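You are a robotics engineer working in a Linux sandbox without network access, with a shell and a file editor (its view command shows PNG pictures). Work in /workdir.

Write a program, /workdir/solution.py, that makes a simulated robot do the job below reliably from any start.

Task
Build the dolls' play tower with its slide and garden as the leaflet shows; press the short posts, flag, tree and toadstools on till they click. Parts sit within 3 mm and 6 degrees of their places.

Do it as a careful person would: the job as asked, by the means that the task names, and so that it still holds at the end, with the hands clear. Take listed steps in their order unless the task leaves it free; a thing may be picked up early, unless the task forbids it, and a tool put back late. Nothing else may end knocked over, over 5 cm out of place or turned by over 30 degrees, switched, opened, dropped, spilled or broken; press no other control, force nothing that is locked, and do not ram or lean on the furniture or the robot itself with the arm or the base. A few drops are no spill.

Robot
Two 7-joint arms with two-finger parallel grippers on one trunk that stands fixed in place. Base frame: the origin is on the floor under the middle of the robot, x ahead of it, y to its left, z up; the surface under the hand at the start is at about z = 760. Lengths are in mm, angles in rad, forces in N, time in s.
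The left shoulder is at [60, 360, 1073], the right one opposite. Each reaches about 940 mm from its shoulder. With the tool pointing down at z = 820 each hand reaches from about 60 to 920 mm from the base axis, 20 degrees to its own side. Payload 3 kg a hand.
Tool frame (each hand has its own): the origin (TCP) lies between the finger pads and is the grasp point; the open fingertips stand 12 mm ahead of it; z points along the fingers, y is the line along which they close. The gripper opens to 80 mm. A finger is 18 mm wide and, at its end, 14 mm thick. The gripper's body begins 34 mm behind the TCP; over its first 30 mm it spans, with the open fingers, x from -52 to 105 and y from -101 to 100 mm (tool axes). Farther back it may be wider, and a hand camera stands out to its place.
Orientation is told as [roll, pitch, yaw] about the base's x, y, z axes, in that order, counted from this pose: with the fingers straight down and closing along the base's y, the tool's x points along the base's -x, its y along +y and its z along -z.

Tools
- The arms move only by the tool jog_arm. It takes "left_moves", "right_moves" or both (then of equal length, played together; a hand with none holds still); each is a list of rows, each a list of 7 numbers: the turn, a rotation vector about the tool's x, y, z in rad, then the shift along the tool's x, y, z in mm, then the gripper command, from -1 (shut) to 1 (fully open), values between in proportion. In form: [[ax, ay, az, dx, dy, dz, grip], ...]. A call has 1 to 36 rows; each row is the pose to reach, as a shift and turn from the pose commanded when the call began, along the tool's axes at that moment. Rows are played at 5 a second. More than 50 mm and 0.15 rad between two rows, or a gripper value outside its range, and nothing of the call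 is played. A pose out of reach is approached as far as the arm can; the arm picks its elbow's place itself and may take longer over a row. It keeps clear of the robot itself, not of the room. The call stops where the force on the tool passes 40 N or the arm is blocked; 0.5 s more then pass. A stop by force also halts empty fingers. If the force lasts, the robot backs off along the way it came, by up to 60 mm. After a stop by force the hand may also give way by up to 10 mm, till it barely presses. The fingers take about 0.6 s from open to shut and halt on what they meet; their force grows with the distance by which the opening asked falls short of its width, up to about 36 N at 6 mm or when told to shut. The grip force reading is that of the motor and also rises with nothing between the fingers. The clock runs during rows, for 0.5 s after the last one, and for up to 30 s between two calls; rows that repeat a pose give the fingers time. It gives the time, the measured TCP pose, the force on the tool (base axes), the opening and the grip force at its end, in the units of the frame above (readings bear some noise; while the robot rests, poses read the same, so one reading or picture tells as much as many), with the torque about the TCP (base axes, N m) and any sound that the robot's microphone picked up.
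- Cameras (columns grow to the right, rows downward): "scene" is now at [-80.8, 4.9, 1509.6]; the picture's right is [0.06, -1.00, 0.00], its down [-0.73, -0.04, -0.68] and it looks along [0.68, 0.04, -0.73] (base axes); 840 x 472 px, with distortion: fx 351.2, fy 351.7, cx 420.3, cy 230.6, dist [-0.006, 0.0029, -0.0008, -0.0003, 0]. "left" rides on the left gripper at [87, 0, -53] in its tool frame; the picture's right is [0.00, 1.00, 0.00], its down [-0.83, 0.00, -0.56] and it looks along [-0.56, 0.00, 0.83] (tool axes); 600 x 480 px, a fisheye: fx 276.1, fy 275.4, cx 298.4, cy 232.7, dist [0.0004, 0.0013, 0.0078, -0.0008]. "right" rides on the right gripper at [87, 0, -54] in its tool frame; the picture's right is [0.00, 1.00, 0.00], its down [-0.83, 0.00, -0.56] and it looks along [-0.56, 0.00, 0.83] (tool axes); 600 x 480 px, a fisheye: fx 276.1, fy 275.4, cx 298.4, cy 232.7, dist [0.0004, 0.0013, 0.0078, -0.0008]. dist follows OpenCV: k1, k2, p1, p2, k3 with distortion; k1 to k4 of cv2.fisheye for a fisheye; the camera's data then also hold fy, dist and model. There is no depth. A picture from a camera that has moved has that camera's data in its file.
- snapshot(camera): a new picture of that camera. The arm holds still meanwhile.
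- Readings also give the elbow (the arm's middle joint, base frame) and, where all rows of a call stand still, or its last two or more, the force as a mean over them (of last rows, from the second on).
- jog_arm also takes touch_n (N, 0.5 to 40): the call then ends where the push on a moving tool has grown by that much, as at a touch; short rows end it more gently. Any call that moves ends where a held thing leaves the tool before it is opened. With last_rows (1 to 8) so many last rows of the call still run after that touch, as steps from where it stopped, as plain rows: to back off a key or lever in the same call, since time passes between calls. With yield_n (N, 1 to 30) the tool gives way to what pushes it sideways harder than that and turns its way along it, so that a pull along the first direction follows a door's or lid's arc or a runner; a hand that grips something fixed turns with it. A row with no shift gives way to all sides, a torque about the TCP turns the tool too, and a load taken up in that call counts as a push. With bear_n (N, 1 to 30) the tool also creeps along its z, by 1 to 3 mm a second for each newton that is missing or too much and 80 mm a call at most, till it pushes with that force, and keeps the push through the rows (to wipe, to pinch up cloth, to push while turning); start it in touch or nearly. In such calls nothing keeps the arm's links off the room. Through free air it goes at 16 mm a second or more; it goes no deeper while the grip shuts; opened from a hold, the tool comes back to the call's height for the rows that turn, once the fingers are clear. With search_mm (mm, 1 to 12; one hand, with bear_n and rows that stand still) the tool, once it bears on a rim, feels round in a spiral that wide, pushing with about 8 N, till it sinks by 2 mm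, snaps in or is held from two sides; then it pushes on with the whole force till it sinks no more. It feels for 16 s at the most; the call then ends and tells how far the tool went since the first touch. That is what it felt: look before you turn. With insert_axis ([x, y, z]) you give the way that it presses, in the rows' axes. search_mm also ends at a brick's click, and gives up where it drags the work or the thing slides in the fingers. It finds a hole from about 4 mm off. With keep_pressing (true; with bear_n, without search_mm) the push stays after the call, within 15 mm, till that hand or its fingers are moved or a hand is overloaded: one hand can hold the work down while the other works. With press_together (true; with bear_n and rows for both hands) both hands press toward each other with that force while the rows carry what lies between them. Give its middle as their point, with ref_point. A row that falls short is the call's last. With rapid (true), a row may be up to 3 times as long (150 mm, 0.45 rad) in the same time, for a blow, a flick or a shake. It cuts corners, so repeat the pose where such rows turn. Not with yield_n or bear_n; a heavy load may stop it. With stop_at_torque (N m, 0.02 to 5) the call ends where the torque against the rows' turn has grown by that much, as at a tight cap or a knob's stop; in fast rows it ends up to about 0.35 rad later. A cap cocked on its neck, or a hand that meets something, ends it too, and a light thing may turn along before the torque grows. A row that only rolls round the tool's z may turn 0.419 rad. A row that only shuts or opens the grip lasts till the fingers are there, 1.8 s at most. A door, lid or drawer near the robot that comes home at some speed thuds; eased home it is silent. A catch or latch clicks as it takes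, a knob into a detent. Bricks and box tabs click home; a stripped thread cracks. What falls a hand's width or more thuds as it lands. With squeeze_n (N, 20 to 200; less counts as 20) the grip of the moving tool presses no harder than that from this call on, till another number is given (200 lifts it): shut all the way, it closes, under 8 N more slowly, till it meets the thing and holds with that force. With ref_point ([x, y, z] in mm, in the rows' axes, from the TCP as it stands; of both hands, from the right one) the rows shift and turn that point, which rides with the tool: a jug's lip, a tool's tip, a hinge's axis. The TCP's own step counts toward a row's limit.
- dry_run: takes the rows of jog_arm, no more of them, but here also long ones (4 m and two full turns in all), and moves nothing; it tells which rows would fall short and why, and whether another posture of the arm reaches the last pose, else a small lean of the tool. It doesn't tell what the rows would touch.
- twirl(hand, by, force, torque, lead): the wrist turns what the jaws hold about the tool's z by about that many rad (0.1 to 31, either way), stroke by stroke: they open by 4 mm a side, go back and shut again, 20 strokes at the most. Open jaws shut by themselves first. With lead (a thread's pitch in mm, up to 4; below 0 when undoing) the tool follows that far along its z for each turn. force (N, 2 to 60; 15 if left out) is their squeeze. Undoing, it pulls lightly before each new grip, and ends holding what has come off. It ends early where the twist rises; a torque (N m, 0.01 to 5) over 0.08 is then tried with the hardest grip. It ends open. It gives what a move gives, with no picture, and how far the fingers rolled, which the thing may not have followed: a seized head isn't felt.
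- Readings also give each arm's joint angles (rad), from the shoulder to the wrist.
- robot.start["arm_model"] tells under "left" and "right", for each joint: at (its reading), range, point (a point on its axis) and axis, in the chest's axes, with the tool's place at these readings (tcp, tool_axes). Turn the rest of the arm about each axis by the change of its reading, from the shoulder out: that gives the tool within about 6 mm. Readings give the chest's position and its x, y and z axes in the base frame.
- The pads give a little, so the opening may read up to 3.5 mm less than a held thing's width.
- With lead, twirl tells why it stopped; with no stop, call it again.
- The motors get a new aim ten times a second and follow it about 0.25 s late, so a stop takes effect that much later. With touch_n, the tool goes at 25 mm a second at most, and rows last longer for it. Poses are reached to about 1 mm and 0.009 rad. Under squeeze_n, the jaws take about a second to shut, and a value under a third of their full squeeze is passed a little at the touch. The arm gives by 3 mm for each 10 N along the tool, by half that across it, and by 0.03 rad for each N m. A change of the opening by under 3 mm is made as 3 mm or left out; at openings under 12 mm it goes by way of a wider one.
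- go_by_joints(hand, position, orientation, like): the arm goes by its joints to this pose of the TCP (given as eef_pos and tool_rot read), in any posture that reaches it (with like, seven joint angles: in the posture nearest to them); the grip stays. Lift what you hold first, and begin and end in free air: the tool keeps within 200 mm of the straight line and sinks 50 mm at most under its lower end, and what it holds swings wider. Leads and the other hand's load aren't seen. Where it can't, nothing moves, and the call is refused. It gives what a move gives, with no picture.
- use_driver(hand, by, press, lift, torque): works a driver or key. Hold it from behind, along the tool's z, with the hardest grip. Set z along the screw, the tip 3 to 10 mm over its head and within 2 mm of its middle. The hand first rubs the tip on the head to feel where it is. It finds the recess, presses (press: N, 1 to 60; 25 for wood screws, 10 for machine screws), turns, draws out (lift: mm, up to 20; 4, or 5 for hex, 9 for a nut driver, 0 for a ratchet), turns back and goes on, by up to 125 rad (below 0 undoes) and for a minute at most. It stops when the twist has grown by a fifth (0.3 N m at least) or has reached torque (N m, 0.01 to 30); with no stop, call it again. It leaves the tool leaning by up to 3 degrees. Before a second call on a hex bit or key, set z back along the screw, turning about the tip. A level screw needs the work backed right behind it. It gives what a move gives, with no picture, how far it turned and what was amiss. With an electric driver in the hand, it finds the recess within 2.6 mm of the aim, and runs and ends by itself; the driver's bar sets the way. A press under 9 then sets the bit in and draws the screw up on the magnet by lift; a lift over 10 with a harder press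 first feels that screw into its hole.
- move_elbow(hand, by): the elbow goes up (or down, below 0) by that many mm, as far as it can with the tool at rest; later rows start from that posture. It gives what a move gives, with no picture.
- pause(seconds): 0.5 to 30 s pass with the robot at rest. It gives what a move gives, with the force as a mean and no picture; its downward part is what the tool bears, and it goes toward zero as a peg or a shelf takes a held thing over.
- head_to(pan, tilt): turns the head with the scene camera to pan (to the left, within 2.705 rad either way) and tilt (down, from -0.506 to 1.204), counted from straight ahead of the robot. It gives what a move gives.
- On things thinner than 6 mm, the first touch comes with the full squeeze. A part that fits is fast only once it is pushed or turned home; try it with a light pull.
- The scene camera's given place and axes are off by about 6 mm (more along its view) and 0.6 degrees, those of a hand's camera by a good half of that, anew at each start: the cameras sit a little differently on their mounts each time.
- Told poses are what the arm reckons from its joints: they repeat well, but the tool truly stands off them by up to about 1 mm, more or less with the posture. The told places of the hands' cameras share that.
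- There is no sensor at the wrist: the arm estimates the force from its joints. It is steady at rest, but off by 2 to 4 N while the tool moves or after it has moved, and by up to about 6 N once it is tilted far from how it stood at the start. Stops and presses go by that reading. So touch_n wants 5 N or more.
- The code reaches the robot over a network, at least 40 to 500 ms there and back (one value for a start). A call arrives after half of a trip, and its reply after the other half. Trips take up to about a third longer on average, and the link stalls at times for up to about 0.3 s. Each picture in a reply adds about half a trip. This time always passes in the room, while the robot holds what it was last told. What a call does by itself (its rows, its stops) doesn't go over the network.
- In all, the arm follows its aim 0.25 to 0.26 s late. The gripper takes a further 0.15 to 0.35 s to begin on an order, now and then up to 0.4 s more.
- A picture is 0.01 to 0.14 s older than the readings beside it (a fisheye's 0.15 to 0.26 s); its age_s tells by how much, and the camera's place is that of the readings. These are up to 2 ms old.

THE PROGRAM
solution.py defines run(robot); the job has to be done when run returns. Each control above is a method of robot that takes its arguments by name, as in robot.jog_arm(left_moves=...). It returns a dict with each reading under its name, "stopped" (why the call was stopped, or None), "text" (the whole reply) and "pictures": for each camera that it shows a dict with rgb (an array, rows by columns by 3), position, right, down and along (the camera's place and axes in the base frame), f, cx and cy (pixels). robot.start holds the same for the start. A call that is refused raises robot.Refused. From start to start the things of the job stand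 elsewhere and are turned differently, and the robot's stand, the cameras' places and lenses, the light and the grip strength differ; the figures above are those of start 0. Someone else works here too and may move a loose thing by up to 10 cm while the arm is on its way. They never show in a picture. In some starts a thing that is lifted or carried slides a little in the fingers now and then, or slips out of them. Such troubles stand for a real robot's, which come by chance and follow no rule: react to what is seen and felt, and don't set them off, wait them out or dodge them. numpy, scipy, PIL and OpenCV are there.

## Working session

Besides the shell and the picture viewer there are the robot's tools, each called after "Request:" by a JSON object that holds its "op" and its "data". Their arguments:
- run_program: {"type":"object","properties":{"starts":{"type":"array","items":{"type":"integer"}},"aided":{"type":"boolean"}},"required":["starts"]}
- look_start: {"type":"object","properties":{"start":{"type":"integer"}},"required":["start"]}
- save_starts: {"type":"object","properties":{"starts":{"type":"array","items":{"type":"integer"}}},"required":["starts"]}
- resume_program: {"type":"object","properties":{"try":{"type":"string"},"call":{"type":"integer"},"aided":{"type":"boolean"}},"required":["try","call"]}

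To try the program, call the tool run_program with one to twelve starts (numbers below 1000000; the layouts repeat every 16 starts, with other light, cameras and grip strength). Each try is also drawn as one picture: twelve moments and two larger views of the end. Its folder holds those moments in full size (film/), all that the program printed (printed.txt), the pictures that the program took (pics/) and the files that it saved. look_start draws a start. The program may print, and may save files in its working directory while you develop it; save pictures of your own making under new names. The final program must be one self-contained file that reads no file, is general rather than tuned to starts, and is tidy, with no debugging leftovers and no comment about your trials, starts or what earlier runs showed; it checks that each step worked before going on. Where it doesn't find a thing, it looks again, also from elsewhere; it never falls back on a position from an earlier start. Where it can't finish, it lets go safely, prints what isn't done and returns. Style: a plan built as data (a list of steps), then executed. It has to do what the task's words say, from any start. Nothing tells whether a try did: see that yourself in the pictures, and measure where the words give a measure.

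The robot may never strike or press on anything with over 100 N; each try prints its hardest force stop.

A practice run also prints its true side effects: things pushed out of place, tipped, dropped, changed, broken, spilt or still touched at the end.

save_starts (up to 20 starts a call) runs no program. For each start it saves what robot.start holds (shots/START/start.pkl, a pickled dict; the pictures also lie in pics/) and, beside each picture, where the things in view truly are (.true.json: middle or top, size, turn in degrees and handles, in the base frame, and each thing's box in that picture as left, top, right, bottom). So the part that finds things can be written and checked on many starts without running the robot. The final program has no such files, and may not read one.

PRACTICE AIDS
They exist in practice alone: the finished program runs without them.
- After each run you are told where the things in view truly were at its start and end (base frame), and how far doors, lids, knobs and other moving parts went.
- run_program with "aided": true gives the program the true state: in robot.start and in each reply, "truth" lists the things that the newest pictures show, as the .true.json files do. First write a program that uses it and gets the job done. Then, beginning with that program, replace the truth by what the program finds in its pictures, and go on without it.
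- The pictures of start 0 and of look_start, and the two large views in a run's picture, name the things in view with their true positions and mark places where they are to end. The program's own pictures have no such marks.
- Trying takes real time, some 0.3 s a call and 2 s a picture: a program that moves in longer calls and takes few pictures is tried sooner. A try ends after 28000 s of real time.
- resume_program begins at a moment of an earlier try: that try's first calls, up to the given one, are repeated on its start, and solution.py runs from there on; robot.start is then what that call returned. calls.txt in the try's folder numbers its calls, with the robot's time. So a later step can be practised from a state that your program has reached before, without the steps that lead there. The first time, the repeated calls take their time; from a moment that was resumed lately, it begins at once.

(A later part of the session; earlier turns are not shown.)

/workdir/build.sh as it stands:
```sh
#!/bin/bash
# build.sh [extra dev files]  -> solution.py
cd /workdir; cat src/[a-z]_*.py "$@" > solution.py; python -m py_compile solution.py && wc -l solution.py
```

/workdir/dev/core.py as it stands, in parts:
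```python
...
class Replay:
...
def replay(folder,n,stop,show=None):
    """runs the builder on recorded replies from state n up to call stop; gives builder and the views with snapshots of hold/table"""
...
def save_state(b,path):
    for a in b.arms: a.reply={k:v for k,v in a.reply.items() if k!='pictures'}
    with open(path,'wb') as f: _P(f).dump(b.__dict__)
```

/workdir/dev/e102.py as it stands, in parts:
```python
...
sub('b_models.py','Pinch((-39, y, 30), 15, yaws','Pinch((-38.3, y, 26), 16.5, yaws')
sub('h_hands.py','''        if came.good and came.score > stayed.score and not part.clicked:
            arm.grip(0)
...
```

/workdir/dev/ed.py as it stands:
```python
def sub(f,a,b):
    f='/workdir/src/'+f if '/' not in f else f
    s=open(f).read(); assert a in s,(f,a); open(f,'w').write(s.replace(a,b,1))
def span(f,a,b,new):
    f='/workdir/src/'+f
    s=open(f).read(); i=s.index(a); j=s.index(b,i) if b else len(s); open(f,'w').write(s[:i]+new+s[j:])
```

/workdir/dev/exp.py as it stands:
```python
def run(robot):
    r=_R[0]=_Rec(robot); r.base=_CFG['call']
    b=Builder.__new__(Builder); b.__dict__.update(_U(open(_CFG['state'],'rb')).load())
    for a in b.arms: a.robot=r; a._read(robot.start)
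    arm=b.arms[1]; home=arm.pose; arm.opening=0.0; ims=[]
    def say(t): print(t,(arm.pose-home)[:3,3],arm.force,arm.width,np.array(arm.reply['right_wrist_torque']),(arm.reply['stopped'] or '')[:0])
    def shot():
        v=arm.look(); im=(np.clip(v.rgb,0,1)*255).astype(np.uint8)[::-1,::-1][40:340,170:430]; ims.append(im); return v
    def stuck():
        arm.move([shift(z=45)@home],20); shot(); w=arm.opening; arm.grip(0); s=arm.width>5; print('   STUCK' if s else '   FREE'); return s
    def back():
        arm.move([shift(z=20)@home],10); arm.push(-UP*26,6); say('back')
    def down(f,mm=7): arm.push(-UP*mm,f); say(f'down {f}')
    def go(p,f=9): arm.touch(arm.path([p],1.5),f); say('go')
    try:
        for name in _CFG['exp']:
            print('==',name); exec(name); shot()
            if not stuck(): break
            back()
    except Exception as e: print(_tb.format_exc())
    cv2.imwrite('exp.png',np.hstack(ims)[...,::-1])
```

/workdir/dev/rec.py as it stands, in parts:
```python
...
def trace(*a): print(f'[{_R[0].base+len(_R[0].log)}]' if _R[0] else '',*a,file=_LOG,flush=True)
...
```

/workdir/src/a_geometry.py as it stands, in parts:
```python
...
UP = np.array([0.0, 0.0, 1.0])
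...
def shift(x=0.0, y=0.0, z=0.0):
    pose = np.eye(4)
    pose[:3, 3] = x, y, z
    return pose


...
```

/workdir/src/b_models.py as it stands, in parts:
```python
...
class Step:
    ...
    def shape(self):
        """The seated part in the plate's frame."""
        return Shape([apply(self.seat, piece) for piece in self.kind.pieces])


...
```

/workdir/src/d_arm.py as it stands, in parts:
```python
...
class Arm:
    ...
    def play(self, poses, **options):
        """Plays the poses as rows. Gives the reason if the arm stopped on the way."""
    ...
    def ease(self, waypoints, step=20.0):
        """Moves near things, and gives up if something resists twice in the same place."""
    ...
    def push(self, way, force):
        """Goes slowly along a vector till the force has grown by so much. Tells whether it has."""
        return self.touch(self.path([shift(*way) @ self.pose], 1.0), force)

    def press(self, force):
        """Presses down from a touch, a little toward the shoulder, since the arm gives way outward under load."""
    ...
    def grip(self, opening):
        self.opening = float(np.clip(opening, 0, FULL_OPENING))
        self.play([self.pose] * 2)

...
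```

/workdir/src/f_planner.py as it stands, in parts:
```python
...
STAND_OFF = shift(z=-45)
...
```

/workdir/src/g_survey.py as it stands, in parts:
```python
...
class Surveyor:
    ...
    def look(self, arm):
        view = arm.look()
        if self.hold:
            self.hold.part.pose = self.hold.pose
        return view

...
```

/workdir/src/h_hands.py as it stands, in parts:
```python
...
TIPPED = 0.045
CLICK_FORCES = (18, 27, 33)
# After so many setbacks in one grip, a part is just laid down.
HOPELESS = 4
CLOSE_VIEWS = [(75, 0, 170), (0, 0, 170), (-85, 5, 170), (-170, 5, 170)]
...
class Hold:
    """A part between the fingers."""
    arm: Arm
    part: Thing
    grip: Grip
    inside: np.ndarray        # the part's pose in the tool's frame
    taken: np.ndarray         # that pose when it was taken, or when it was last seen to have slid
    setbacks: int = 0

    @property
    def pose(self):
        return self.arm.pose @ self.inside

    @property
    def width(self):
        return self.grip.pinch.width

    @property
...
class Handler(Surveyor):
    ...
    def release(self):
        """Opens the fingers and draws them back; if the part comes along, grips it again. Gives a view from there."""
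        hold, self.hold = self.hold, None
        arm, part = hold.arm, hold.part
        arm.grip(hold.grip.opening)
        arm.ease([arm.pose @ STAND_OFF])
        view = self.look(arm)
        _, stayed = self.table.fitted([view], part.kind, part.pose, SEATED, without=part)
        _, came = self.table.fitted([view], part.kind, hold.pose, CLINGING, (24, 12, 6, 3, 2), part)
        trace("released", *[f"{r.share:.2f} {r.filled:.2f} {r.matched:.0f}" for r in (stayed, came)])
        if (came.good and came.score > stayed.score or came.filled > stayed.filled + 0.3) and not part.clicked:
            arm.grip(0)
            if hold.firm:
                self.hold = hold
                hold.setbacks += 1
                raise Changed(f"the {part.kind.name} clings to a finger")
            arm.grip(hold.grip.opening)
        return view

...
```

Request:
{"op": "resume_program", "data": {"try": "036_start93", "call": 383}}

```text
start 93: the program ran to its end; ended at 942 s after 28 calls; force stops 0; side effects: none; picture: runs/037_start93/film.png
truly, at the start (base frame, mm): tower lawn plate middle [635.0, -103.0, 770.0], turned 162.0 degrees; toy sandpit middle [714.0, -401.0, 773.0], turned -88.0 degrees; tall post middle [550.0, 204.0, 808.0], turned -90.0 degrees; tall post middle [550.0, 160.0, 808.0], turned -90.0 degrees; tall post middle [550.0, 116.0, 808.0], turned -90.0 degrees; tall post middle [550.0, 72.0, 808.0], turned -90.0 degrees; tower deck middle [638.0, 168.0, 776.0], turned -90.0 degrees; slide chute middle [802.0, -353.0, 804.0], turned -88.0 degrees; toy ladder middle [711.0, -311.0, 804.0], turned 92.0 degrees; toy railing middle [638.0, 74.0, 787.0], turned 0.0 degrees; toy railing middle [776.0, 74.0, 787.0], turned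 0.0 degrees; tower roof middle [776.0, 166.0, 794.0], turned -90.0 degrees; short post middle [505.0, 204.0, 804.0], turned -90.0 degrees; short post middle [505.0, 160.0, 804.0], turned -90.0 degrees; short post middle [505.0, 116.0, 804.0], turned -90.0 degrees; short post middle [505.0, 72.0, 804.0], turned -90.0 degrees
truly, at the end (base frame, mm): tower lawn plate middle [632.0, -102.0, 770.0], turned 162.0 degrees; toy sandpit middle [660.0, -134.0, 777.0], turned 162.0 degrees; tall post middle [550.0, 203.0, 808.0], turned -90.0 degrees; tall post middle [686.0, -186.0, 878.0], turned -138.0 degrees; tall post middle [711.0, -110.0, 878.0], turned -123.0 degrees; tall post middle [643.0, -112.0, 843.0], turned -155.0 degrees; tower deck middle [660.0, -135.0, 829.0], turned 72.0 degrees; slide chute middle [564.0, -103.0, 808.0], turned 161.0 degrees; toy ladder middle [720.0, -156.0, 808.0], turned -18.0 degrees; toy railing middle [674.0, -94.0, 847.0], turned 162.0 degrees; toy railing middle [647.0, -176.0, 847.0], turned -18.0 degrees; tower roof middle [775.0, 166.0, 794.0], turned -90.0 degrees; short post middle [635.0, -84.0, 809.0], turned -124.0 degrees; short post middle [610.0, -160.0, 809.0], turned -79.0 degrees; short post middle [686.0, -186.0, 809.0], turned -138.0 degrees; short post middle [711.0, -110.0, 809.0], turned -124.0 degrees
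== arm.grip(26);say('open')
open [ 0.4 -0.4 -0.1] [ 1.6 -1.8  1.5] 25.5 [ 0.1   0.01 -0.03] 
   STUCK
back [-1.   1.2 12.4] [-0.6 -1.7  1.2] 14.7 [ 0.38 -0.04  0.02] 
== arm.grip(26);down(10)
down 10 [-0.2  0.1  5.6] [-0.8 -3.4  1.1] 25.5 [ 0.4   0.   -0.05] 
   STUCK
back [ 0.   0.6 12. ] [ 0.2 -0.7  2.4] 14.7 [ 0.32  0.32 -0.17] 
== arm.grip(26);down(20,9)
down 20 [ 0.2 -0.4  3. ] [ 1.2 -1.4  1.2] 25.5 [ 0.19  0.19 -0.13] 
   STUCK
back [-0.8  0.8 11.6] [ 0.9 -0.8  1.1] 14.4 [ 0.1   0.05 -0.12] 
== arm.grip(40);say('open')
open [ 0.2 -0.1 11.7] [ 0.7 -0.9  0.5] 39.6 [ 0.06  0.06 -0.14] 
   FREE
```

```bash
cd /workdir; cat > dev/cfg.json <<'E'
{"state":"/workdir/runs/036_start93/state_364.pkl","call":383,"exp":["arm.grip(26);say('open');shot();arm.grip(34);say('34');shot();arm.grip(42);say('42');shot();arm.grip(50);say('50')"]}
E
cp runs/037_start93/exp.png pics/a.png
```

```text
(no output)
```

Request:
{"op": "resume_program", "data": {"try": "036_start93", "call": 383}}

```text
start 93: the program ran to its end; ended at 918 s after 13 calls; force stops 0; side effects: tower tall4 is still touched; picture: runs/038_start93/film.png
truly, at the start (base frame, mm): tower lawn plate middle [635.0, -103.0, 770.0], turned 162.0 degrees; toy sandpit middle [714.0, -401.0, 773.0], turned -88.0 degrees; tall post middle [550.0, 204.0, 808.0], turned -90.0 degrees; tall post middle [550.0, 160.0, 808.0], turned -90.0 degrees; tall post middle [550.0, 116.0, 808.0], turned -90.0 degrees; tall post middle [550.0, 72.0, 808.0], turned -90.0 degrees; tower deck middle [638.0, 168.0, 776.0], turned -90.0 degrees; slide chute middle [802.0, -353.0, 804.0], turned -88.0 degrees; toy ladder middle [711.0, -311.0, 804.0], turned 92.0 degrees; toy railing middle [638.0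, 74.0, 787.0], turned 0.0 degrees; toy railing middle [776.0, 74.0, 787.0], turned 0.0 degrees; tower roof middle [776.0, 166.0, 794.0], turned -90.0 degrees; short post middle [505.0, 204.0, 804.0], turned -90.0 degrees; short post middle [505.0, 160.0, 804.0], turned -90.0 degrees; short post middle [505.0, 116.0, 804.0], turned -90.0 degrees; short post middle [505.0, 72.0, 804.0], turned -90.0 degrees
truly, at the end (base frame, mm): tower lawn plate middle [626.0, -90.0, 770.0], turned 161.0 degrees; toy sandpit middle [655.0, -123.0, 777.0], turned 162.0 degrees; tall post middle [550.0, 203.0, 808.0], turned -90.0 degrees; tall post middle [680.0, -174.0, 878.0], turned -140.0 degrees; tall post middle [705.0, -98.0, 878.0], turned -125.0 degrees; tall post middle [636.0, -86.0, 878.0], turned -91.0 degrees; tower deck middle [655.0, -124.0, 829.0], turned 71.0 degrees; slide chute middle [559.0, -91.0, 808.0], turned 162.0 degrees; toy ladder middle [714.0, -145.0, 808.0], turned -19.0 degrees; toy railing middle [669.0, -83.0, 847.0], turned 161.0 degrees; toy railing middle [641.0, -165.0, 847.0], turned -19.0 degrees; tower roof middle [775.0, 166.0, 794.0], turned -90.0 degrees; short post middle [630.0, -73.0, 809.0], turned -124.0 degrees; short post middle [604.0, -148.0, 809.0], turned -79.0 degrees; short post middle [705.0, -98.0, 809.0], turned -124.0 degrees; toy flag middle [540.0, -421.0, 784.0], turned -88.0 degrees
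== arm.grip(26);say('open');shot();arm.grip(34);say('34');shot();arm.grip(42);say('42');shot();arm.grip(50);say('50')
open [ 0.4 -0.4 -0.1] [ 1.6 -1.8  1.5] 25.5 [ 0.1   0.01 -0.01] 
34 [ 0.3 -0.2  0. ] [ 0.4 -0.2  1.6] 33.6 [ 0.08  0.02 -0.04] 
42 [ 0.4 -0.6  0.3] [ 0.6 -1.1  1.6] 42.3 [ 0.08  0.   -0.03] 
50 [ 0.2 -0.2  0.2] [ 0.1 -0.5  1.2] 50.4 [ 0.13 -0.02 -0.01] 
   STUCK
back [ 0.3 -0.8 -0.2] [ 0.8 -1.1  1.2] 14.7 [ 0.08  0.08 -0.15]
```

```bash
cd /workdir; python - <<'E'
import cv2,numpy as np
a=cv2.imread('runs/037_start93/exp.png'); b=cv2.imread('runs/038_start93/exp.png')
print(a.shape,b.shape)
n=a.shape[1]//260
ims=[a[:,i*260:(i+1)*260] for i in range(n)]+[b[:,i*260:(i+1)*260] for i in range(b.shape[1]//260)]
ims+=[np.zeros_like(ims[0])]*(-len(ims)%5)
cv2.imwrite('pics/v.png',cv2.resize(np.vstack([np.hstack(ims[i:i+5]) for i in range(0,len(ims),5)]),None,fx=1.4,fy=1.4,interpolation=cv2.INTER_CUBIC))
E
```

```text
(300, 2080, 3) (300, 1300, 3)
```

View /workdir/pics/v.png

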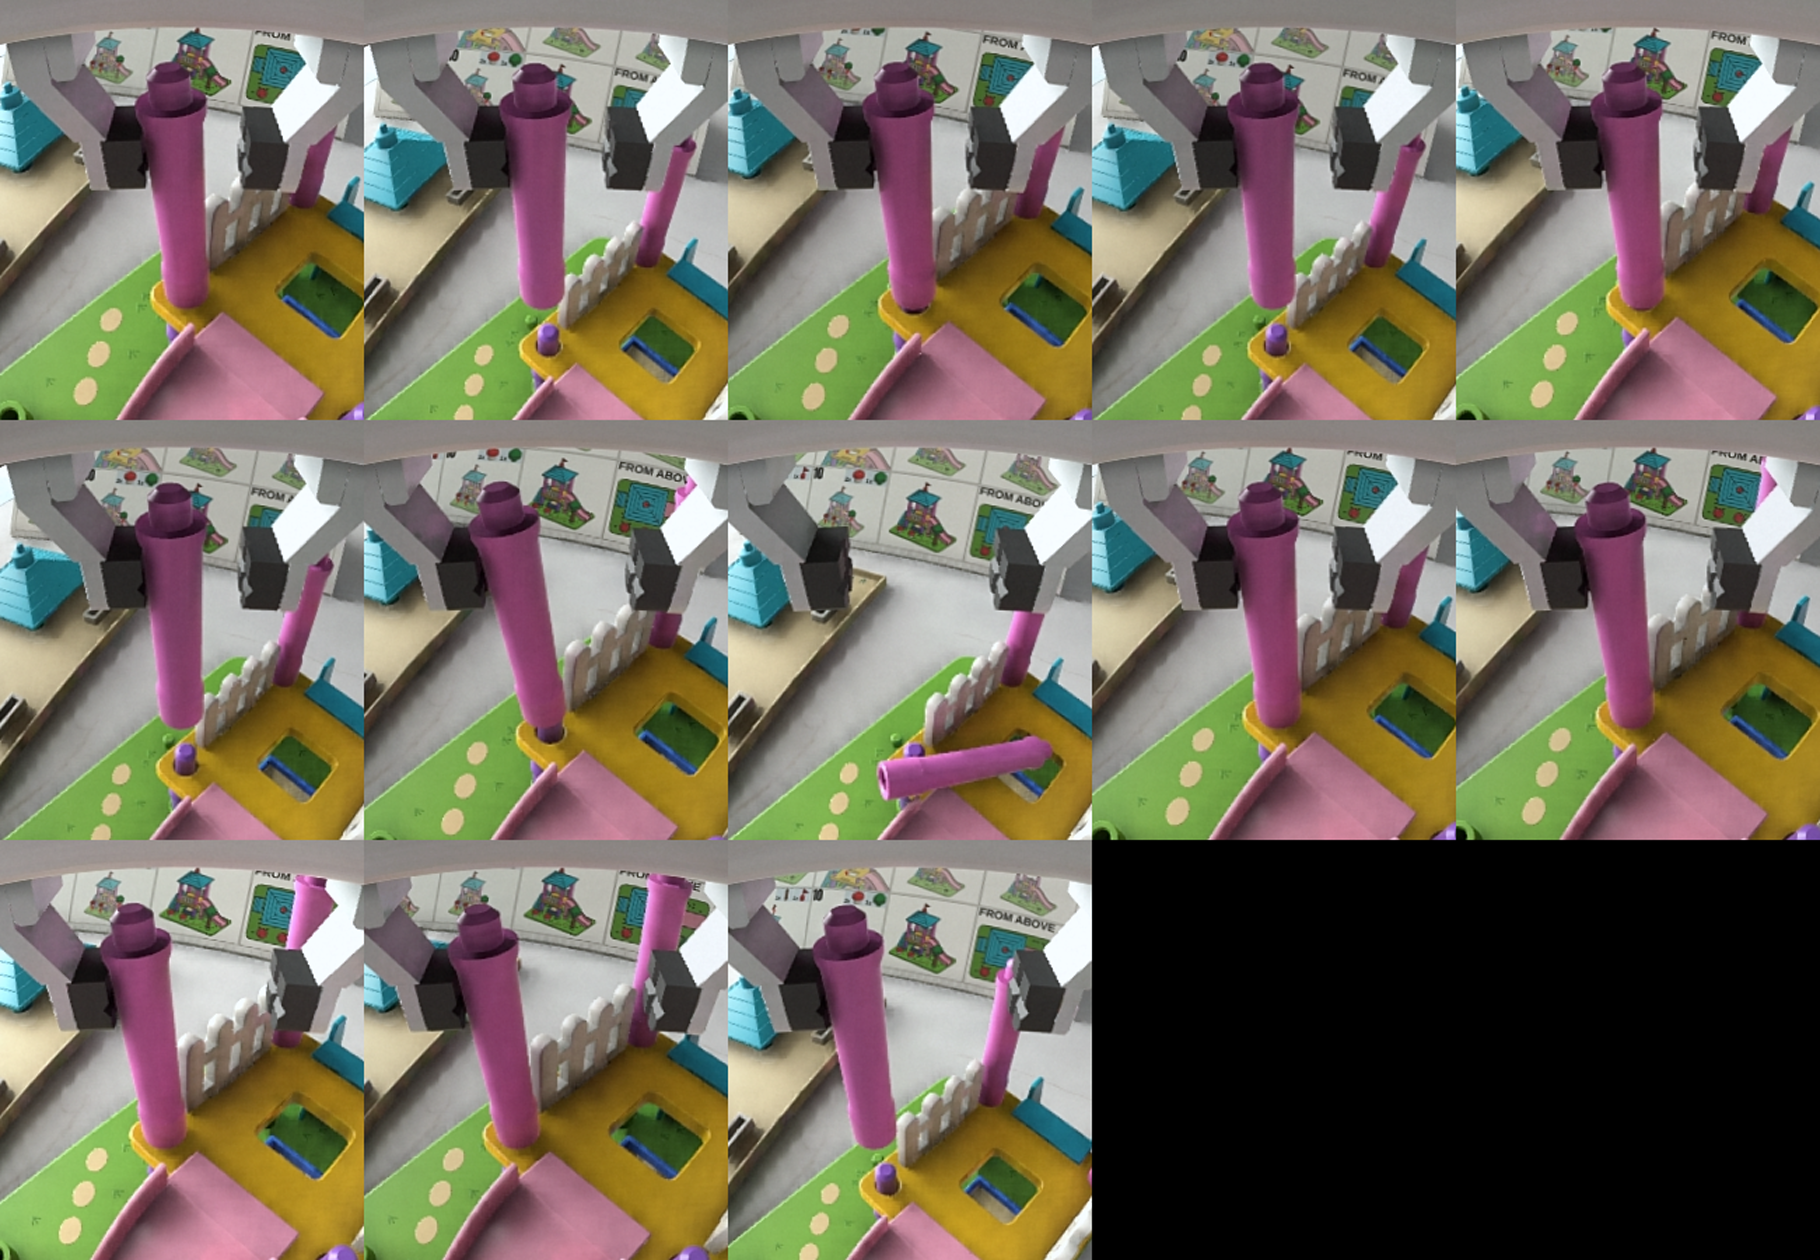

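```bash
cd /workdir; cat > dev/cfg.json <<'E'
{"state":"/workdir/runs/036_start93/state_364.pkl","call":383,"exp":["arm.grip(26);say('open');down(6,8);shot();down(6,6);shot();down(8,4)"]}
E
```

```text
(no output)
```

Request:
{"op": "resume_program", "data": {"try": "036_start93", "call": 383}}

```text
start 93: the program ran to its end; ended at 916 s after 12 calls; force stops 0; side effects: tower tall4 is still touched; picture: runs/039_start93/film.png
truly, at the start (base frame, mm): tower lawn plate middle [635.0, -103.0, 770.0], turned 162.0 degrees; toy sandpit middle [714.0, -401.0, 773.0], turned -88.0 degrees; tall post middle [550.0, 204.0, 808.0], turned -90.0 degrees; tall post middle [550.0, 160.0, 808.0], turned -90.0 degrees; tall post middle [550.0, 116.0, 808.0], turned -90.0 degrees; tall post middle [550.0, 72.0, 808.0], turned -90.0 degrees; tower deck middle [638.0, 168.0, 776.0], turned -90.0 degrees; slide chute middle [802.0, -353.0, 804.0], turned -88.0 degrees; toy ladder middle [711.0, -311.0, 804.0], turned 92.0 degrees; toy railing middle [638.0, 74.0, 787.0], turned 0.0 degrees; toy railing middle [776.0, 74.0, 787.0], turned 0.0 degrees; tower roof middle [776.0, 166.0, 794.0], turned -90.0 degrees; short post middle [505.0, 204.0, 804.0], turned -90.0 degrees; short post middle [505.0, 160.0, 804.0], turned -90.0 degrees; short post middle [505.0, 116.0, 804.0], turned -90.0 degrees; short post middle [505.0, 72.0, 804.0], turned -90.0 degrees
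truly, at the end (base frame, mm): tower lawn plate middle [632.0, -102.0, 770.0], turned 161.0 degrees; toy sandpit middle [660.0, -134.0, 777.0], turned 162.0 degrees; tall post middle [550.0, 203.0, 808.0], turned -90.0 degrees; tall post middle [686.0, -185.0, 878.0], turned -138.0 degrees; tall post middle [711.0, -110.0, 878.0], turned -124.0 degrees; tall post middle [635.0, -85.0, 890.0], turned -91.0 degrees; tower deck middle [660.0, -135.0, 829.0], turned 72.0 degrees; slide chute middle [564.0, -103.0, 808.0], turned 162.0 degrees; toy ladder middle [720.0, -155.0, 808.0], turned -19.0 degrees; toy railing middle [674.0, -94.0, 847.0], turned 161.0 degrees; toy railing middle [646.0, -176.0, 847.0], turned -18.0 degrees; tower roof middle [775.0, 166.0, 794.0], turned -90.0 degrees; short post middle [635.0, -84.0, 809.0], turned -124.0 degrees; short post middle [610.0, -160.0, 809.0], turned -79.0 degrees; short post middle [711.0, -109.0, 809.0], turned -124.0 degrees; toy flag middle [540.0, -421.0, 784.0], turned -88.0 degrees
== arm.grip(26);say('open');down(6,8);shot();down(6,6);shot();down(8,4)
open [ 0.4 -0.4 -0.1] [ 1.6 -1.8  1.5] 25.5 [ 0.1   0.01 -0.01] 
down 6 [ 0.7 -0.3 -0.2] [ 0.8 -1.2  1.7] 25.5 [ 0.09  0.03 -0.07] 
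down 6 [ 0.7 -0.3 -0.3] [ 0.1 -0.1  1.8] 25.8 [-0.03  0.03  0.01] 
down 8 [ 0.5 -0.1 -0.4] [ 0.2 -1.   8.1] 25.5 [0.09 0.12 0.01] 
   STUCK
back [-0.1  1.  12.1] [-2.7 -0.6  2.4] 14.7 [ 0.24 -0.1  -0.08]
```

```bash
cd /workdir; cat > dev/cfg.json <<'E'
{"state":"/workdir/runs/036_start93/state_364.pkl","call":383,"exp":["arm.grip(26);say('open');arm.press(15);say('15');shot();arm.press(25);say('25');shot();arm.press(33);say('33')"]}
E
```

```text
(no output)
```

Request:
{"op": "resume_program", "data": {"try": "036_start93", "call": 383}}

```text
start 93: the program ran to its end; ended at 918 s after 10 calls; force stops 0; side effects: none; picture: runs/040_start93/film.png
truly, at the start (base frame, mm): tower lawn plate middle [635.0, -103.0, 770.0], turned 162.0 degrees; toy sandpit middle [714.0, -401.0, 773.0], turned -88.0 degrees; tall post middle [550.0, 204.0, 808.0], turned -90.0 degrees; tall post middle [550.0, 160.0, 808.0], turned -90.0 degrees; tall post middle [550.0, 116.0, 808.0], turned -90.0 degrees; tall post middle [550.0, 72.0, 808.0], turned -90.0 degrees; tower deck middle [638.0, 168.0, 776.0], turned -90.0 degrees; slide chute middle [802.0, -353.0, 804.0], turned -88.0 degrees; toy ladder middle [711.0, -311.0, 804.0], turned 92.0 degrees; toy railing middle [638.0, 74.0, 787.0], turned 0.0 degrees; toy railing middle [776.0, 74.0, 787.0], turned 0.0 degrees; tower roof middle [776.0, 166.0, 794.0], turned -90.0 degrees; short post middle [505.0, 204.0, 804.0], turned -90.0 degrees; short post middle [505.0, 160.0, 804.0], turned -90.0 degrees; short post middle [505.0, 116.0, 804.0], turned -90.0 degrees; short post middle [505.0, 72.0, 804.0], turned -90.0 degrees
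truly, at the end (base frame, mm): tower lawn plate middle [631.0, -101.0, 770.0], turned 162.0 degrees; toy sandpit middle [660.0, -134.0, 777.0], turned 162.0 degrees; tall post middle [550.0, 203.0, 808.0], turned -90.0 degrees; tall post middle [686.0, -185.0, 878.0], turned -138.0 degrees; tall post middle [711.0, -109.0, 878.0], turned -124.0 degrees; tall post middle [635.0, -84.0, 878.0], turned -90.0 degrees; tower deck middle [660.0, -134.0, 829.0], turned 71.0 degrees; slide chute middle [564.0, -103.0, 808.0], turned 162.0 degrees; toy ladder middle [720.0, -155.0, 808.0], turned -19.0 degrees; toy railing middle [674.0, -94.0, 847.0], turned 161.0 degrees; toy railing middle [646.0, -175.0, 847.0], turned -18.0 degrees; tower roof middle [775.0, 166.0, 794.0], turned -90.0 degrees; short post middle [635.0, -84.0, 809.0], turned -124.0 degrees; short post middle [610.0, -159.0, 809.0], turned -79.0 degrees; short post middle [711.0, -109.0, 809.0], turned -124.0 degrees; toy flag middle [540.0, -421.0, 784.0], turned -88.0 degrees
== arm.grip(26);say('open');arm.press(15);say('15');shot();arm.press(25);say('25');shot();arm.press(33);say('33')
open [ 0.4 -0.4 -0.1] [ 1.6 -1.8  1.5] 25.5 [ 0.1   0.01 -0.01] 
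15 [ 0.3 -0.3 -0.3] [ 1.5 -1.1  0.7] 25.8 [ 0.17  0.16 -0.07] 
25 [-0.1 -0.4 -0.3] [ 2.2 -1.7  1.7] 25.8 [ 0.25  0.17 -0.06] 
33 [ 0.1  0.3 -1.3] [ 1.4 -2.  -0.4] 25.8 [ 0.17  0.09 -0.06] 
   FREE
```

View /workdir/runs/040_start93/exp.png

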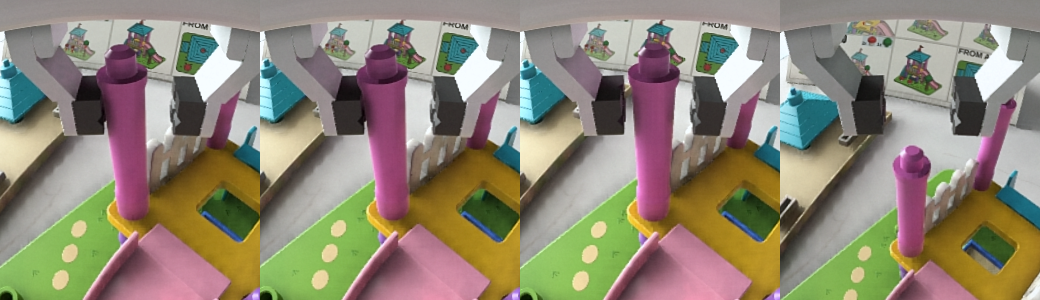

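```bash
cd /workdir/dev; cat > e103.py <<'E'
from ed import *
sub('h_hands.py','''    setbacks: int = 0
''','''    setbacks: int = 0
    clings: bool = False      # whether it has come along with the open fingers
''')
sub('h_hands.py','''        """Opens the fingers and draws them back; if the part comes along, grips it again. Gives a view from there."""
''','''        """Opens the fingers and draws them back. Gives a view from there.

        A part that comes along is gripped again, and the next time the open fingers first push down to strip it off.
        """
''')
sub('h_hands.py','''        arm.grip(hold.grip.opening)
        arm.ease([arm.pose @ STAND_OFF])
        view = self.look(arm)
''','''        arm.grip(hold.grip.opening)
        if hold.clings and arm.push(-UP * 6, 6):
            arm.press(STRIP_FORCE)
            trace("stripped", arm.force, (hold.pose - part.pose)[:3, 3])
        arm.ease([arm.pose @ STAND_OFF])
        view = self.look(arm)
''')
sub('h_hands.py','''                self.hold = hold
                hold.setbacks += 1
''','''                self.hold, hold.clings = hold, True
                hold.setbacks += 1
''')
sub('h_hands.py','''CLICK_FORCES = (18, 27, 33)
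''','''CLICK_FORCES = (18, 27, 33)
STRIP_FORCE = 34
''')
E
python e103.py; cd ..; echo '{"state":"/workdir/runs/036_start93/state_364.pkl","until":"roof"}' > dev/cfg.json; ./build.sh dev/rec.py
```

```text
2668 solution.py
```

Request:
{"op": "resume_program", "data": {"try": "036_start93", "call": 364}}

```text
start 93: the program ran to its end; ended at 978 s after 52 calls; force stops 0; side effects: none; picture: runs/041_start93/film.png
truly, at the start (base frame, mm): tower lawn plate middle [635.0, -103.0, 770.0], turned 162.0 degrees; toy sandpit middle [714.0, -401.0, 773.0], turned -88.0 degrees; tall post middle [550.0, 204.0, 808.0], turned -90.0 degrees; tall post middle [550.0, 160.0, 808.0], turned -90.0 degrees; tall post middle [550.0, 116.0, 808.0], turned -90.0 degrees; tall post middle [550.0, 72.0, 808.0], turned -90.0 degrees; tower deck middle [638.0, 168.0, 776.0], turned -90.0 degrees; slide chute middle [802.0, -353.0, 804.0], turned -88.0 degrees; toy ladder middle [711.0, -311.0, 804.0], turned 92.0 degrees; toy railing middle [638.0, 74.0, 787.0], turned 0.0 degrees; toy railing middle [776.0, 74.0, 787.0], turned 0.0 degrees; tower roof middle [776.0, 166.0, 794.0], turned -90.0 degrees; short post middle [505.0, 204.0, 804.0], turned -90.0 degrees; short post middle [505.0, 160.0, 804.0], turned -90.0 degrees; short post middle [505.0, 116.0, 804.0], turned -90.0 degrees; short post middle [505.0, 72.0, 804.0], turned -90.0 degrees
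truly, at the end (base frame, mm): tower lawn plate middle [633.0, -102.0, 770.0], turned 161.0 degrees; toy sandpit middle [662.0, -135.0, 777.0], turned 162.0 degrees; tall post middle [611.0, -160.0, 878.0], turned -124.0 degrees; tall post middle [687.0, -186.0, 878.0], turned -138.0 degrees; tall post middle [712.0, -110.0, 878.0], turned -124.0 degrees; tall post middle [637.0, -85.0, 878.0], turned -90.0 degrees; tower deck middle [662.0, -136.0, 829.0], turned 71.0 degrees; slide chute middle [565.0, -104.0, 808.0], turned 161.0 degrees; toy ladder middle [721.0, -156.0, 808.0], turned -19.0 degrees; toy railing middle [675.0, -95.0, 847.0], turned 161.0 degrees; toy railing middle [647.0, -176.0, 847.0], turned -18.0 degrees; tower roof middle [776.0, 166.0, 794.0], turned -90.0 degrees; short post middle [637.0, -85.0, 809.0], turned -124.0 degrees; short post middle [611.0, -160.0, 809.0], turned -79.0 degrees; short post middle [687.0, -186.0, 809.0], turned -138.0 degrees; short post middle [713.0, -110.0, 809.0], turned -124.0 degrees
calls 52 real s 179 cpu s 9
```

```bash
cd /workdir/dev; python - <<'E'
from core import *
_t=trace; trace=lambda *a:None
b,seen=replay('036_start93',364,389)
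print(b.hold.clings,b.hold.setbacks); b.aim=None
save_state(b,'st/state_389.pkl')
E
cd ..; echo '{"state":"/workdir/dev/st/state_389.pkl","until":"roof"}' > dev/cfg.json
```

```text
== tall post tall post 3 right 0 0 (0, 0, 62) 0.0
part [-0.12 -0.07  0.06 -0.    0.    0.02] 0.79 0.97 348
hold [-1.8  0.1 -2. ] [0.  0.3 0. ] 0.83 0.92 225 
plate [-0.02  0.02 -0.03] [-0.01  0.03 -0.04] 0.93 605
host [-0.25 -0.21  0.02] [0.   0.01 0.3 ] 0.88 86
off [-1.59  0.37 60.28] 0.2
hold [-1.8  0.  -2. ] [-0.1  0.3  0.1] 0.77 0.94 209 
plate [-0.21 -0.2  -0.13] [-0.04  0.04 -0.01] 0.92 1190
host [-0.11 -0.13 -0.  ] [-0.03  0.05  0.49] 0.88 161
off [ 0.03 -0.48 27.7 ] 0.3
hold [-1.5  0.1 -1.2] [0.3 0.5 0. ] 0.58 0.87 149 [-0.7  0.1 -2.9] [ 0.2  0.7 -0. ] 0.73 0.95 185 SLID
plate [-0.17 -0.06  0.17] [-0.01  0.06 -0.04] 0.91 1171
host [-0.06  0.06 -0.  ] [-0.03  0.04  0.3 ] 0.9 172
off [-0.15  0.59 18.02] 0.7
tall post 3: stopped in row 9 (right hand): the force on the tool changed by as much as was asked; the commanded pose now lies on the row's line, as far along as the tool got
TROUBLE stopped in row 9 (right hand): the force on the tool changed by as much as was asked; the commanded pose now lies on the row's line, as far along as the tool got
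short 25.493029339653162 0.0 t_joint angles: [0.565, 0.466, -0.129, 1.876, 0.075, 0.791, -0.056]
right_elbow: [247.1, -253.8, 1318.1]
right joints allow a turn about the tool's z of: [2.618, -4.189]
chest position: [0.1, 0.1, 1073.0]
chest axes: [[1.0, 0.0, 0.0], [0.0, 1.0, 0.0], [0.0, 0.0, 1.0]]
head pan, tilt: [-0.091, 0.794]
=> tall post 3 0.0
tall post 3: stopped in row 8 (right hand): the force on the tool changed by as much as was asked; the commanded pose now lies on the row's line, as far along as the tool got
TROUBLE stopped in row 8 (right hand): the force on the tool changed by as much as was asked; the commanded pose now lies on the row's line, as far along as the tool got
short 28.006985951083877 0.008485275010267518 ght_joint angles: [0.56, 0.471, -0.126, 1.876, 0.08, 0.789, -0.063]
right_elbow: [249.0, -254.0, 1317.0]
right joints allow a turn about the tool's z of: [2.618, -4.189]
chest position: [0.1, 0.1, 1073.0]
chest axes: [[1.0, 0.0, 0.0], [0.0, 1.0, 0.0], [0.0, 0.0, 1.0]]
head pan, tilt: [-0.091, 0.794]
=> tall post 3 0.0
short 18.063138052497386 0.2638530114628029 ght_joint angles: [0.562, 0.4, -0.127, 1.857, 0.065, 0.878, -0.052]
right_elbow: [234.0, -263.1, 1332.1]
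right joints allow a turn about the tool's z of: [2.618, -4.189]
chest position: [0.1, 0.1, 1073.0]
chest axes: [[1.0, 0.0, 0.0], [0.0, 1.0, 0.0], [0.0, 0.0, 1.0]]
head pan, tilt: [-0.091, 0.794]
tall post 3: the arm fell short
TROUBLE the arm fell short
replay diverged at 386 snapshot jog_arm
False 3
```

Request:
{"op": "resume_program", "data": {"try": "036_start93", "call": 389}}

```text
start 93: the program ran to its end; ended at 1309 s after 180 calls; force stops 2, the hardest at 40 N; side effects: tower tall4 is still touched; picture: runs/042_start93/film.png
truly, at the start (base frame, mm): tower lawn plate middle [635.0, -103.0, 770.0], turned 162.0 degrees; toy sandpit middle [714.0, -401.0, 773.0], turned -88.0 degrees; tall post middle [550.0, 204.0, 808.0], turned -90.0 degrees; tall post middle [550.0, 160.0, 808.0], turned -90.0 degrees; tall post middle [550.0, 116.0, 808.0], turned -90.0 degrees; tall post middle [550.0, 72.0, 808.0], turned -90.0 degrees; tower deck middle [638.0, 168.0, 776.0], turned -90.0 degrees; slide chute middle [802.0, -353.0, 804.0], turned -88.0 degrees; toy ladder middle [711.0, -311.0, 804.0], turned 92.0 degrees; toy railing middle [638.0, 74.0, 787.0], turned 0.0 degrees; toy railing middle [776.0, 74.0, 787.0], turned 0.0 degrees; tower roof middle [776.0, 166.0, 794.0], turned -90.0 degrees; short post middle [505.0, 204.0, 804.0], turned -90.0 degrees; short post middle [505.0, 160.0, 804.0], turned -90.0 degrees; short post middle [505.0, 116.0, 804.0], turned -90.0 degrees; short post middle [505.0, 72.0, 804.0], turned -90.0 degrees
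truly, at the end (base frame, mm): tower lawn plate middle [631.0, -102.0, 770.0], turned 162.0 degrees; toy sandpit middle [660.0, -134.0, 777.0], turned 162.0 degrees; tall post middle [550.0, 203.0, 808.0], turned -90.0 degrees; tall post middle [686.0, -185.0, 878.0], turned -138.0 degrees; tall post middle [711.0, -109.0, 878.0], turned -123.0 degrees; tall post middle [378.0, -519.0, 1077.0], turned -143.0 degrees; tower deck middle [660.0, -135.0, 829.0], turned 72.0 degrees; slide chute middle [564.0, -103.0, 808.0], turned 162.0 degrees; toy ladder middle [720.0, -155.0, 808.0], turned -18.0 degrees; toy railing middle [674.0, -94.0, 847.0], turned 162.0 degrees; toy railing middle [646.0, -176.0, 847.0], turned -18.0 degrees; tower roof middle [775.0, 166.0, 794.0], turned -90.0 degrees; short post middle [635.0, -84.0, 809.0], turned -124.0 degrees; short post middle [610.0, -160.0, 809.0], turned -79.0 degrees; short post middle [686.0, -185.0, 809.0], turned -138.0 degrees; short post middle [711.0, -109.0, 809.0], turned -124.0 degrees
tall post 3: the tall post clings to a finger
tall post 3: the tall post clings to a finger
tall post 3: the tall post clings to a finger
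tall post 3: the tall post clings to a finger
tall post 3: the tall post clings to a finger
tall post 3: the tall post clings to a finger
tall post 3: the tall post clings to a finger
tall post 3: the tall post clings to a finger
tall post 3: the tall post clings to a finger
tall post 3: the tall post clings to a finger
tall post 3: the tall post clings to a finger
tall post 3: the tall post clings to a finger
tall post 3: the tall post clings to a finger
tall post 3: the tall post clings to a finger
tall post 3: the tall post clings to a finger
tall post 3: the tall post clings to a finger
Stopped: tall post 3 did not work
Not done: tall post 3, tall post 4, roof, trunk, flag, toadstool 1, toadstool 2, crown
calls 180 real s 682 cpu s 12
```

```bash
cd /workdir; grep -v "plate\|host\| off " runs/042_start93/trace.txt | cut -c1-170 | head -70; cd dev; python - <<'E'
from core import *
R=Replay('042_start93')
for i,(nm,k,rep) in enumerate(R.log[:70],390):
    a='right'
    if nm!='snapshot': print(i,rep.get(a+'_eef_pos'),rep.get(a+'_ft_force'),rep.get(a+'_width'),len(k.get('right_moves',[])),np.round(k.get('right_moves',[[0]*7])[-1][3:6],1),k.get('touch_n'),(rep.get('stopped') or '')[:80])
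E
```

```text
[397] gaps [4.83 5.09] [2.33 2.29]
[397] gaps [0.01 0.  ] [0. 0.]
[397] state tall post 3
[397] => None 10.1
[399] hold [ 0.  -0.4 -0. ] [-0.6  0.2  0.1] 0.83 0.98 209 
[401] hold [ 0.  -0.4 -0.1] [-0.6  0.2  0. ] 0.90 0.98 227 
[403] hold [-0.  -0.4 -0. ] [-0.6  0.3  0.1] 0.88 0.98 227 
[404] sunk [-0.41 -1.01  0.2 ] [ 0.4 -1.  -0.4]
[407] released 0.30 0.64 68 0.84 0.95 270
[408] TROUBLE the tall post clings to a finger
[410] => None None
[415] stripped [ 0.4 -0.4  2.3] [-0.99 -0.21  0.1 ]
[417] released 0.30 0.58 69 0.85 0.95 272
[418] TROUBLE the tall post clings to a finger
[420] => None None
[425] stripped [-0.1 -0.6  2.8] [-0.44 -0.85 -0.3 ]
[427] released 0.29 0.63 66 0.82 0.95 261
[428] TROUBLE the tall post clings to a finger
[430] => None None
[435] stripped [-0.4 -0.3  4.1] [ 0.02  0.29 -0.1 ]
[437] released 0.31 0.55 73 0.84 0.95 269
[438] TROUBLE the tall post clings to a finger
[440] => None None
[445] stripped [-1.2  1.   3.1] [ 0.41  1.19 -0.01]
[447] released 0.31 0.53 72 0.83 0.95 266
[448] TROUBLE the tall post clings to a finger
[450] => None None
[455] stripped [ 0.7 -0.8  1.1] [-0.43  0.93 -0.21]
[457] released 0.01 0.35 2 0.84 0.95 270
[458] TROUBLE the tall post clings to a finger
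[460] => None None
[465] stripped [-0.9 -1.   3.1] [-0.08  1.48 -0.21]
[467] released 0.35 0.53 81 0.82 0.95 263
[468] TROUBLE the tall post clings to a finger
[470] => None None
[475] stripped [-0.8 -0.9  2.4] [-0.23  0.44 -0.1 ]
[477] released 0.01 0.35 2 0.82 0.95 261
[478] TROUBLE the tall post clings to a finger
[480] => None None
[485] stripped [-0.3 -0.7  3.2] [-1.58  0.78 -0.51]
[487] released 0.00 0.35 0 0.83 0.95 267
[488] TROUBLE the tall post clings to a finger
[490] => None None
[495] stripped [-0.9 -2.6  3.8] [-1.33  1.43 -0.31]
[497] released 0.02 0.36 3 0.85 0.95 270
[498] TROUBLE the tall post clings to a finger
[500] => None None
[505] stripped [-0.9 -1.   0. ] [-0.77 -0.52  0.1 ]
[507] released 0.30 0.62 68 0.85 0.95 273
[508] TROUBLE the tall post clings to a finger
[510] => None None
[515] stripped [-0.7 -1.4  0.5] [-0.59  0.67  0.09]
[517] released 0.33 0.53 78 0.83 0.98 269
[518] TROUBLE the tall post clings to a finger
[520] => None None
[525] stripped [-0.7 -1.9  4.3] [-0.64  0.53 -0.22]
[527] released 0.01 0.36 2 0.83 0.95 265
[528] TROUBLE the tall post clings to a finger
[530] => None None
[535] stripped [-2.  -1.9  5.2] [-0.19  1.08 -0.12]
[537] released 0.01 0.34 2 0.80 0.95 256
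[538] TROUBLE the tall post clings to a finger
[540] => None None
[545] stripped [ 0.6 -1.8  2. ] [-0.09  0.99 -0.11]
[547] released 0.34 0.53 79 0.83 0.95 263
[548] TROUBLE the tall post clings to a finger
[550] => None None
[555] stripped [-0.8 -1.4  2.6] [-0.58  0.1  -0.09]
[557] released 0.01 0.35 2 0.83 0.95 265
[558] TROUBLE the tall post clings to a finger
390 [553.7, -137.0, 1227.7] [-0.2, -1.9, 1.0] 14.7 16 [  93.2  -11.7 -267.6] None 
392 [594.7, -57.6, 1241.5] [0.7, -1.9, -0.1] 14.4 14 [-70.9  55.2  -1.1] None 
394 [653.9, -157.5, 1240.4] [0.5, -1.4, 2.1] 14.4 26 [-114.4  -17.2    0.6] None 
396 [676.1, -92.1, 1245.3] [0.2, -1.5, 0.7] 14.4 16 [-54.6 -42.   -4.8] None 
398 [419.2, -30.3, 878.0] [1.3, -2.0, 1.0] 14.4 36 [-263.  -123.4  346.5] None 
400 [418.2, -27.9, 843.6] [-0.2, -1.1, 0.9] 14.4 5 [ 0.   2.6 35. ] 9.0 
402 [418.1, -28.2, 832.9] [0.2, -0.7, 0.1] 14.4 3 [ 0.7 -0.1 10.1] 9.0 
404 [418.1, -28.7, 829.1] [0.4, -1.0, -0.4] 14.4 12 [ 0.2 -0.1  9.8] 6 stopped in row 8 (right hand): the force on the tool changed by as much as was a
405 [418.1, -28.6, 829.0] [0.4, -0.9, -0.4] 26.4 2 [0. 0. 0.] None 
406 [418.0, -29.8, 874.1] [1.3, -0.3, -0.4] 26.4 5 [  0.   0. -45.] 9.0 
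408 [418.0, -29.8, 874.0] [1.3, -0.3, -0.3] 14.4 2 [0. 0. 0.] None 
409 [418.0, -29.8, 874.0] [1.3, -0.3, -0.3] 14.4 2 [0. 0. 0.] None 
410 [417.9, -29.5, 887.9] [1.5, -0.8, -0.7] 14.4 4 [ -0.2   0.2 -14. ] 9.0 
411 [418.1, -27.0, 883.9] [0.8, -0.6, 1.2] 14.4 5 [-2.   1.4  3.9] None 
412 [418.6, -26.2, 828.8] [0.8, 0.0, 0.6] 14.4 24 [ 0.   0.1 64.9] 6 stopped in row 21 (right hand): the force on the tool changed by as much as was 
413 [418.4, -27.1, 829.0] [0.7, 0.2, 0.4] 26.4 2 [0. 0. 0.] None 
414 [418.5, -26.9, 829.0] [0.7, 0.0, 0.6] 26.4 8 [0. 0. 6.] 6 stopped in row 4 (right hand): the force on the tool changed by as much as was a
415 [418.0, -26.7, 828.9] [0.4, -0.4, 2.3] 26.4 24 [ 3.2  0.2 21.4] 33.4 stopped in row 16 (right hand): the force on the tool changed by as much as was 
416 [417.4, -27.3, 873.8] [1.3, -1.2, -1.0] 26.4 5 [  0.   0. -45.] 9.0 
418 [417.4, -27.3, 873.7] [1.3, -1.2, -1.0] 14.4 2 [0. 0. 0.] None 
419 [417.4, -27.3, 873.7] [1.3, -1.2, -1.0] 14.4 2 [0. 0. 0.] None 
420 [417.3, -27.6, 887.9] [1.5, -2.4, -1.0] 14.4 4 [ -0.  -0. -14.] 9.0 
421 [419.1, -26.3, 883.9] [2.0, -1.7, 0.8] 14.4 5 [-1.1 -0.3  3.9] None 
422 [419.2, -26.0, 829.2] [-0.2, -0.3, 1.4] 14.4 24 [-0.1 -0.1 64.9] 6 stopped in row 21 (right hand): the force on the tool changed by as much as was 
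423 [419.1, -26.5, 828.9] [-0.2, -0.2, 1.2] 26.4 2 [0. 0. 0.] None 
424 [419.1, -26.3, 828.9] [-0.2, -0.1, 1.6] 26.4 8 [-0. -0.  6.] 6 stopped in row 4 (right hand): the force on the tool changed by as much as was a
425 [419.1, -27.0, 828.9] [-0.1, -0.6, 2.8] 26.4 24 [ 3.1  0.1 20.8] 32.4 stopped in row 16 (right hand): the force on the tool changed by as much as was 
426 [418.9, -27.2, 873.9] [-0.1, -1.7, -1.6] 26.4 5 [  0.  -0. -45.] 9.0 
428 [418.9, -27.2, 873.8] [-0.1, -1.6, -1.6] 14.4 2 [0. 0. 0.] None 
429 [418.9, -27.2, 873.8] [-0.2, -1.6, -1.6] 14.4 2 [0. 0. 0.] None 
430 [418.7, -27.3, 887.8] [-0.1, -1.8, 0.0] 14.4 4 [  0.1   0.1 -14. ] 9.0 
431 [417.4, -26.9, 883.7] [-0.1, -1.4, 1.7] 14.4 5 [0.1 0.5 3.8] None 
432 [418.1, -26.5, 829.0] [0.6, -1.0, 0.9] 14.4 24 [ 0.1  0.1 64.7] 6 stopped in row 21 (right hand): the force on the tool changed by as much as was 
433 [418.1, -26.6, 829.0] [0.5, -1.1, 0.8] 26.4 2 [0. 0. 0.] None 
434 [418.4, -26.5, 829.0] [0.2, -1.0, 0.6] 26.4 8 [0. 0. 6.] 6 stopped in row 4 (right hand): the force on the tool changed by as much as was a
435 [418.6, -26.4, 828.9] [-0.4, -0.3, 4.1] 26.4 24 [ 3.2  0.1 21.4] 33.4 stopped in row 16 (right hand): the force on the tool changed by as much as was 
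436 [417.2, -27.3, 874.1] [-0.1, -1.1, 0.2] 26.4 5 [  0.   0. -45.] 9.0 
438 [417.2, -27.4, 874.0] [-0.1, -1.2, 0.2] 14.4 2 [0. 0. 0.] None 
439 [417.2, -27.3, 874.0] [-0.1, -1.1, 0.3] 14.4 2 [0. 0. 0.] None 
440 [417.2, -27.0, 887.6] [-0.3, -1.3, -0.8] 14.4 4 [ -0.1  -0.  -14. ] 9.0 
441 [418.3, -27.2, 884.5] [-1.0, -0.7, 0.8] 14.4 5 [-0.7 -0.8  3.6] None 
442 [417.9, -26.8, 829.0] [-2.1, 0.4, -0.1] 14.4 24 [-0.5  0.1 65.4] 6 stopped in row 21 (right hand): the force on the tool passed its limit at 40 N (
443 [417.9, -26.8, 828.9] [-2.2, 0.6, -0.9] 26.4 2 [0. 0. 0.] None 
444 [417.9, -26.6, 828.9] [-2.3, 0.8, -0.3] 26.4 8 [-0.  0.  6.] 6 stopped in row 3 (right hand): the force on the tool changed by as much as was a
445 [418.4, -25.9, 829.0] [-1.2, 1.0, 3.1] 26.4 24 [ 3.1  0.2 21.7] 34 stopped in row 16 (right hand): the force on the tool changed by as much as was 
446 [418.7, -26.0, 873.2] [0.3, -1.1, 0.2] 26.4 5 [  0.   0. -45.] 9.0 
448 [418.7, -26.0, 873.6] [0.0, -1.2, 0.9] 14.4 2 [0. 0. 0.] None 
449 [418.7, -26.0, 873.6] [0.0, -1.2, 1.0] 14.4 2 [0. 0. 0.] None 
450 [418.7, -26.1, 887.8] [-0.5, -0.7, -0.2] 14.4 4 [  0.1   0.  -14. ] 9.0 
451 [418.5, -27.2, 883.6] [-1.2, -0.4, 2.0] 14.4 5 [ 0.9 -0.4  3.8] None 
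452 [418.3, -27.0, 829.1] [0.0, -1.5, 1.1] 14.4 24 [-0.3  0.  64.5] 6 stopped in row 21 (right hand): the force on the tool passed its limit at 40 N (
453 [418.3, -27.0, 829.2] [0.1, -1.0, -0.6] 26.4 2 [0. 0. 0.] None 
454 [418.4, -26.8, 829.1] [0.0, -1.3, 0.1] 26.4 8 [-0.  0.  6.] 6 stopped in row 3 (right hand): the force on the tool changed by as much as was a
455 [418.4, -26.7, 828.9] [0.7, -0.8, 1.1] 26.4 24 [ 3.1  0.1 21.7] 33.9 stopped in row 16 (right hand): the force on the tool changed by as much as was 
456 [417.3, -27.4, 873.1] [1.7, -0.6, -0.7] 26.4 5 [  0.   0. -45.] 9.0 
458 [417.4, -27.3, 874.1] [1.6, -0.3, -0.4] 14.4 2 [0. 0. 0.] None 
459 [417.4, -27.3, 874.1] [1.6, -0.4, -0.4] 14.4 2 [0. 0. 0.] None 
```

```bash
cd /workdir; cat > dev/cfg.json <<'E'
{"state":"/workdir/runs/036_start93/state_364.pkl","call":383,"exp":["arm.play([shift(z=-k)@arm.pose for k in (2,4,6,6)]);say('pressed');arm.grip(26);say('open')"]}
E
./build.sh dev/rec.py dev/exp.py
```

```text
2689 solution.py
```

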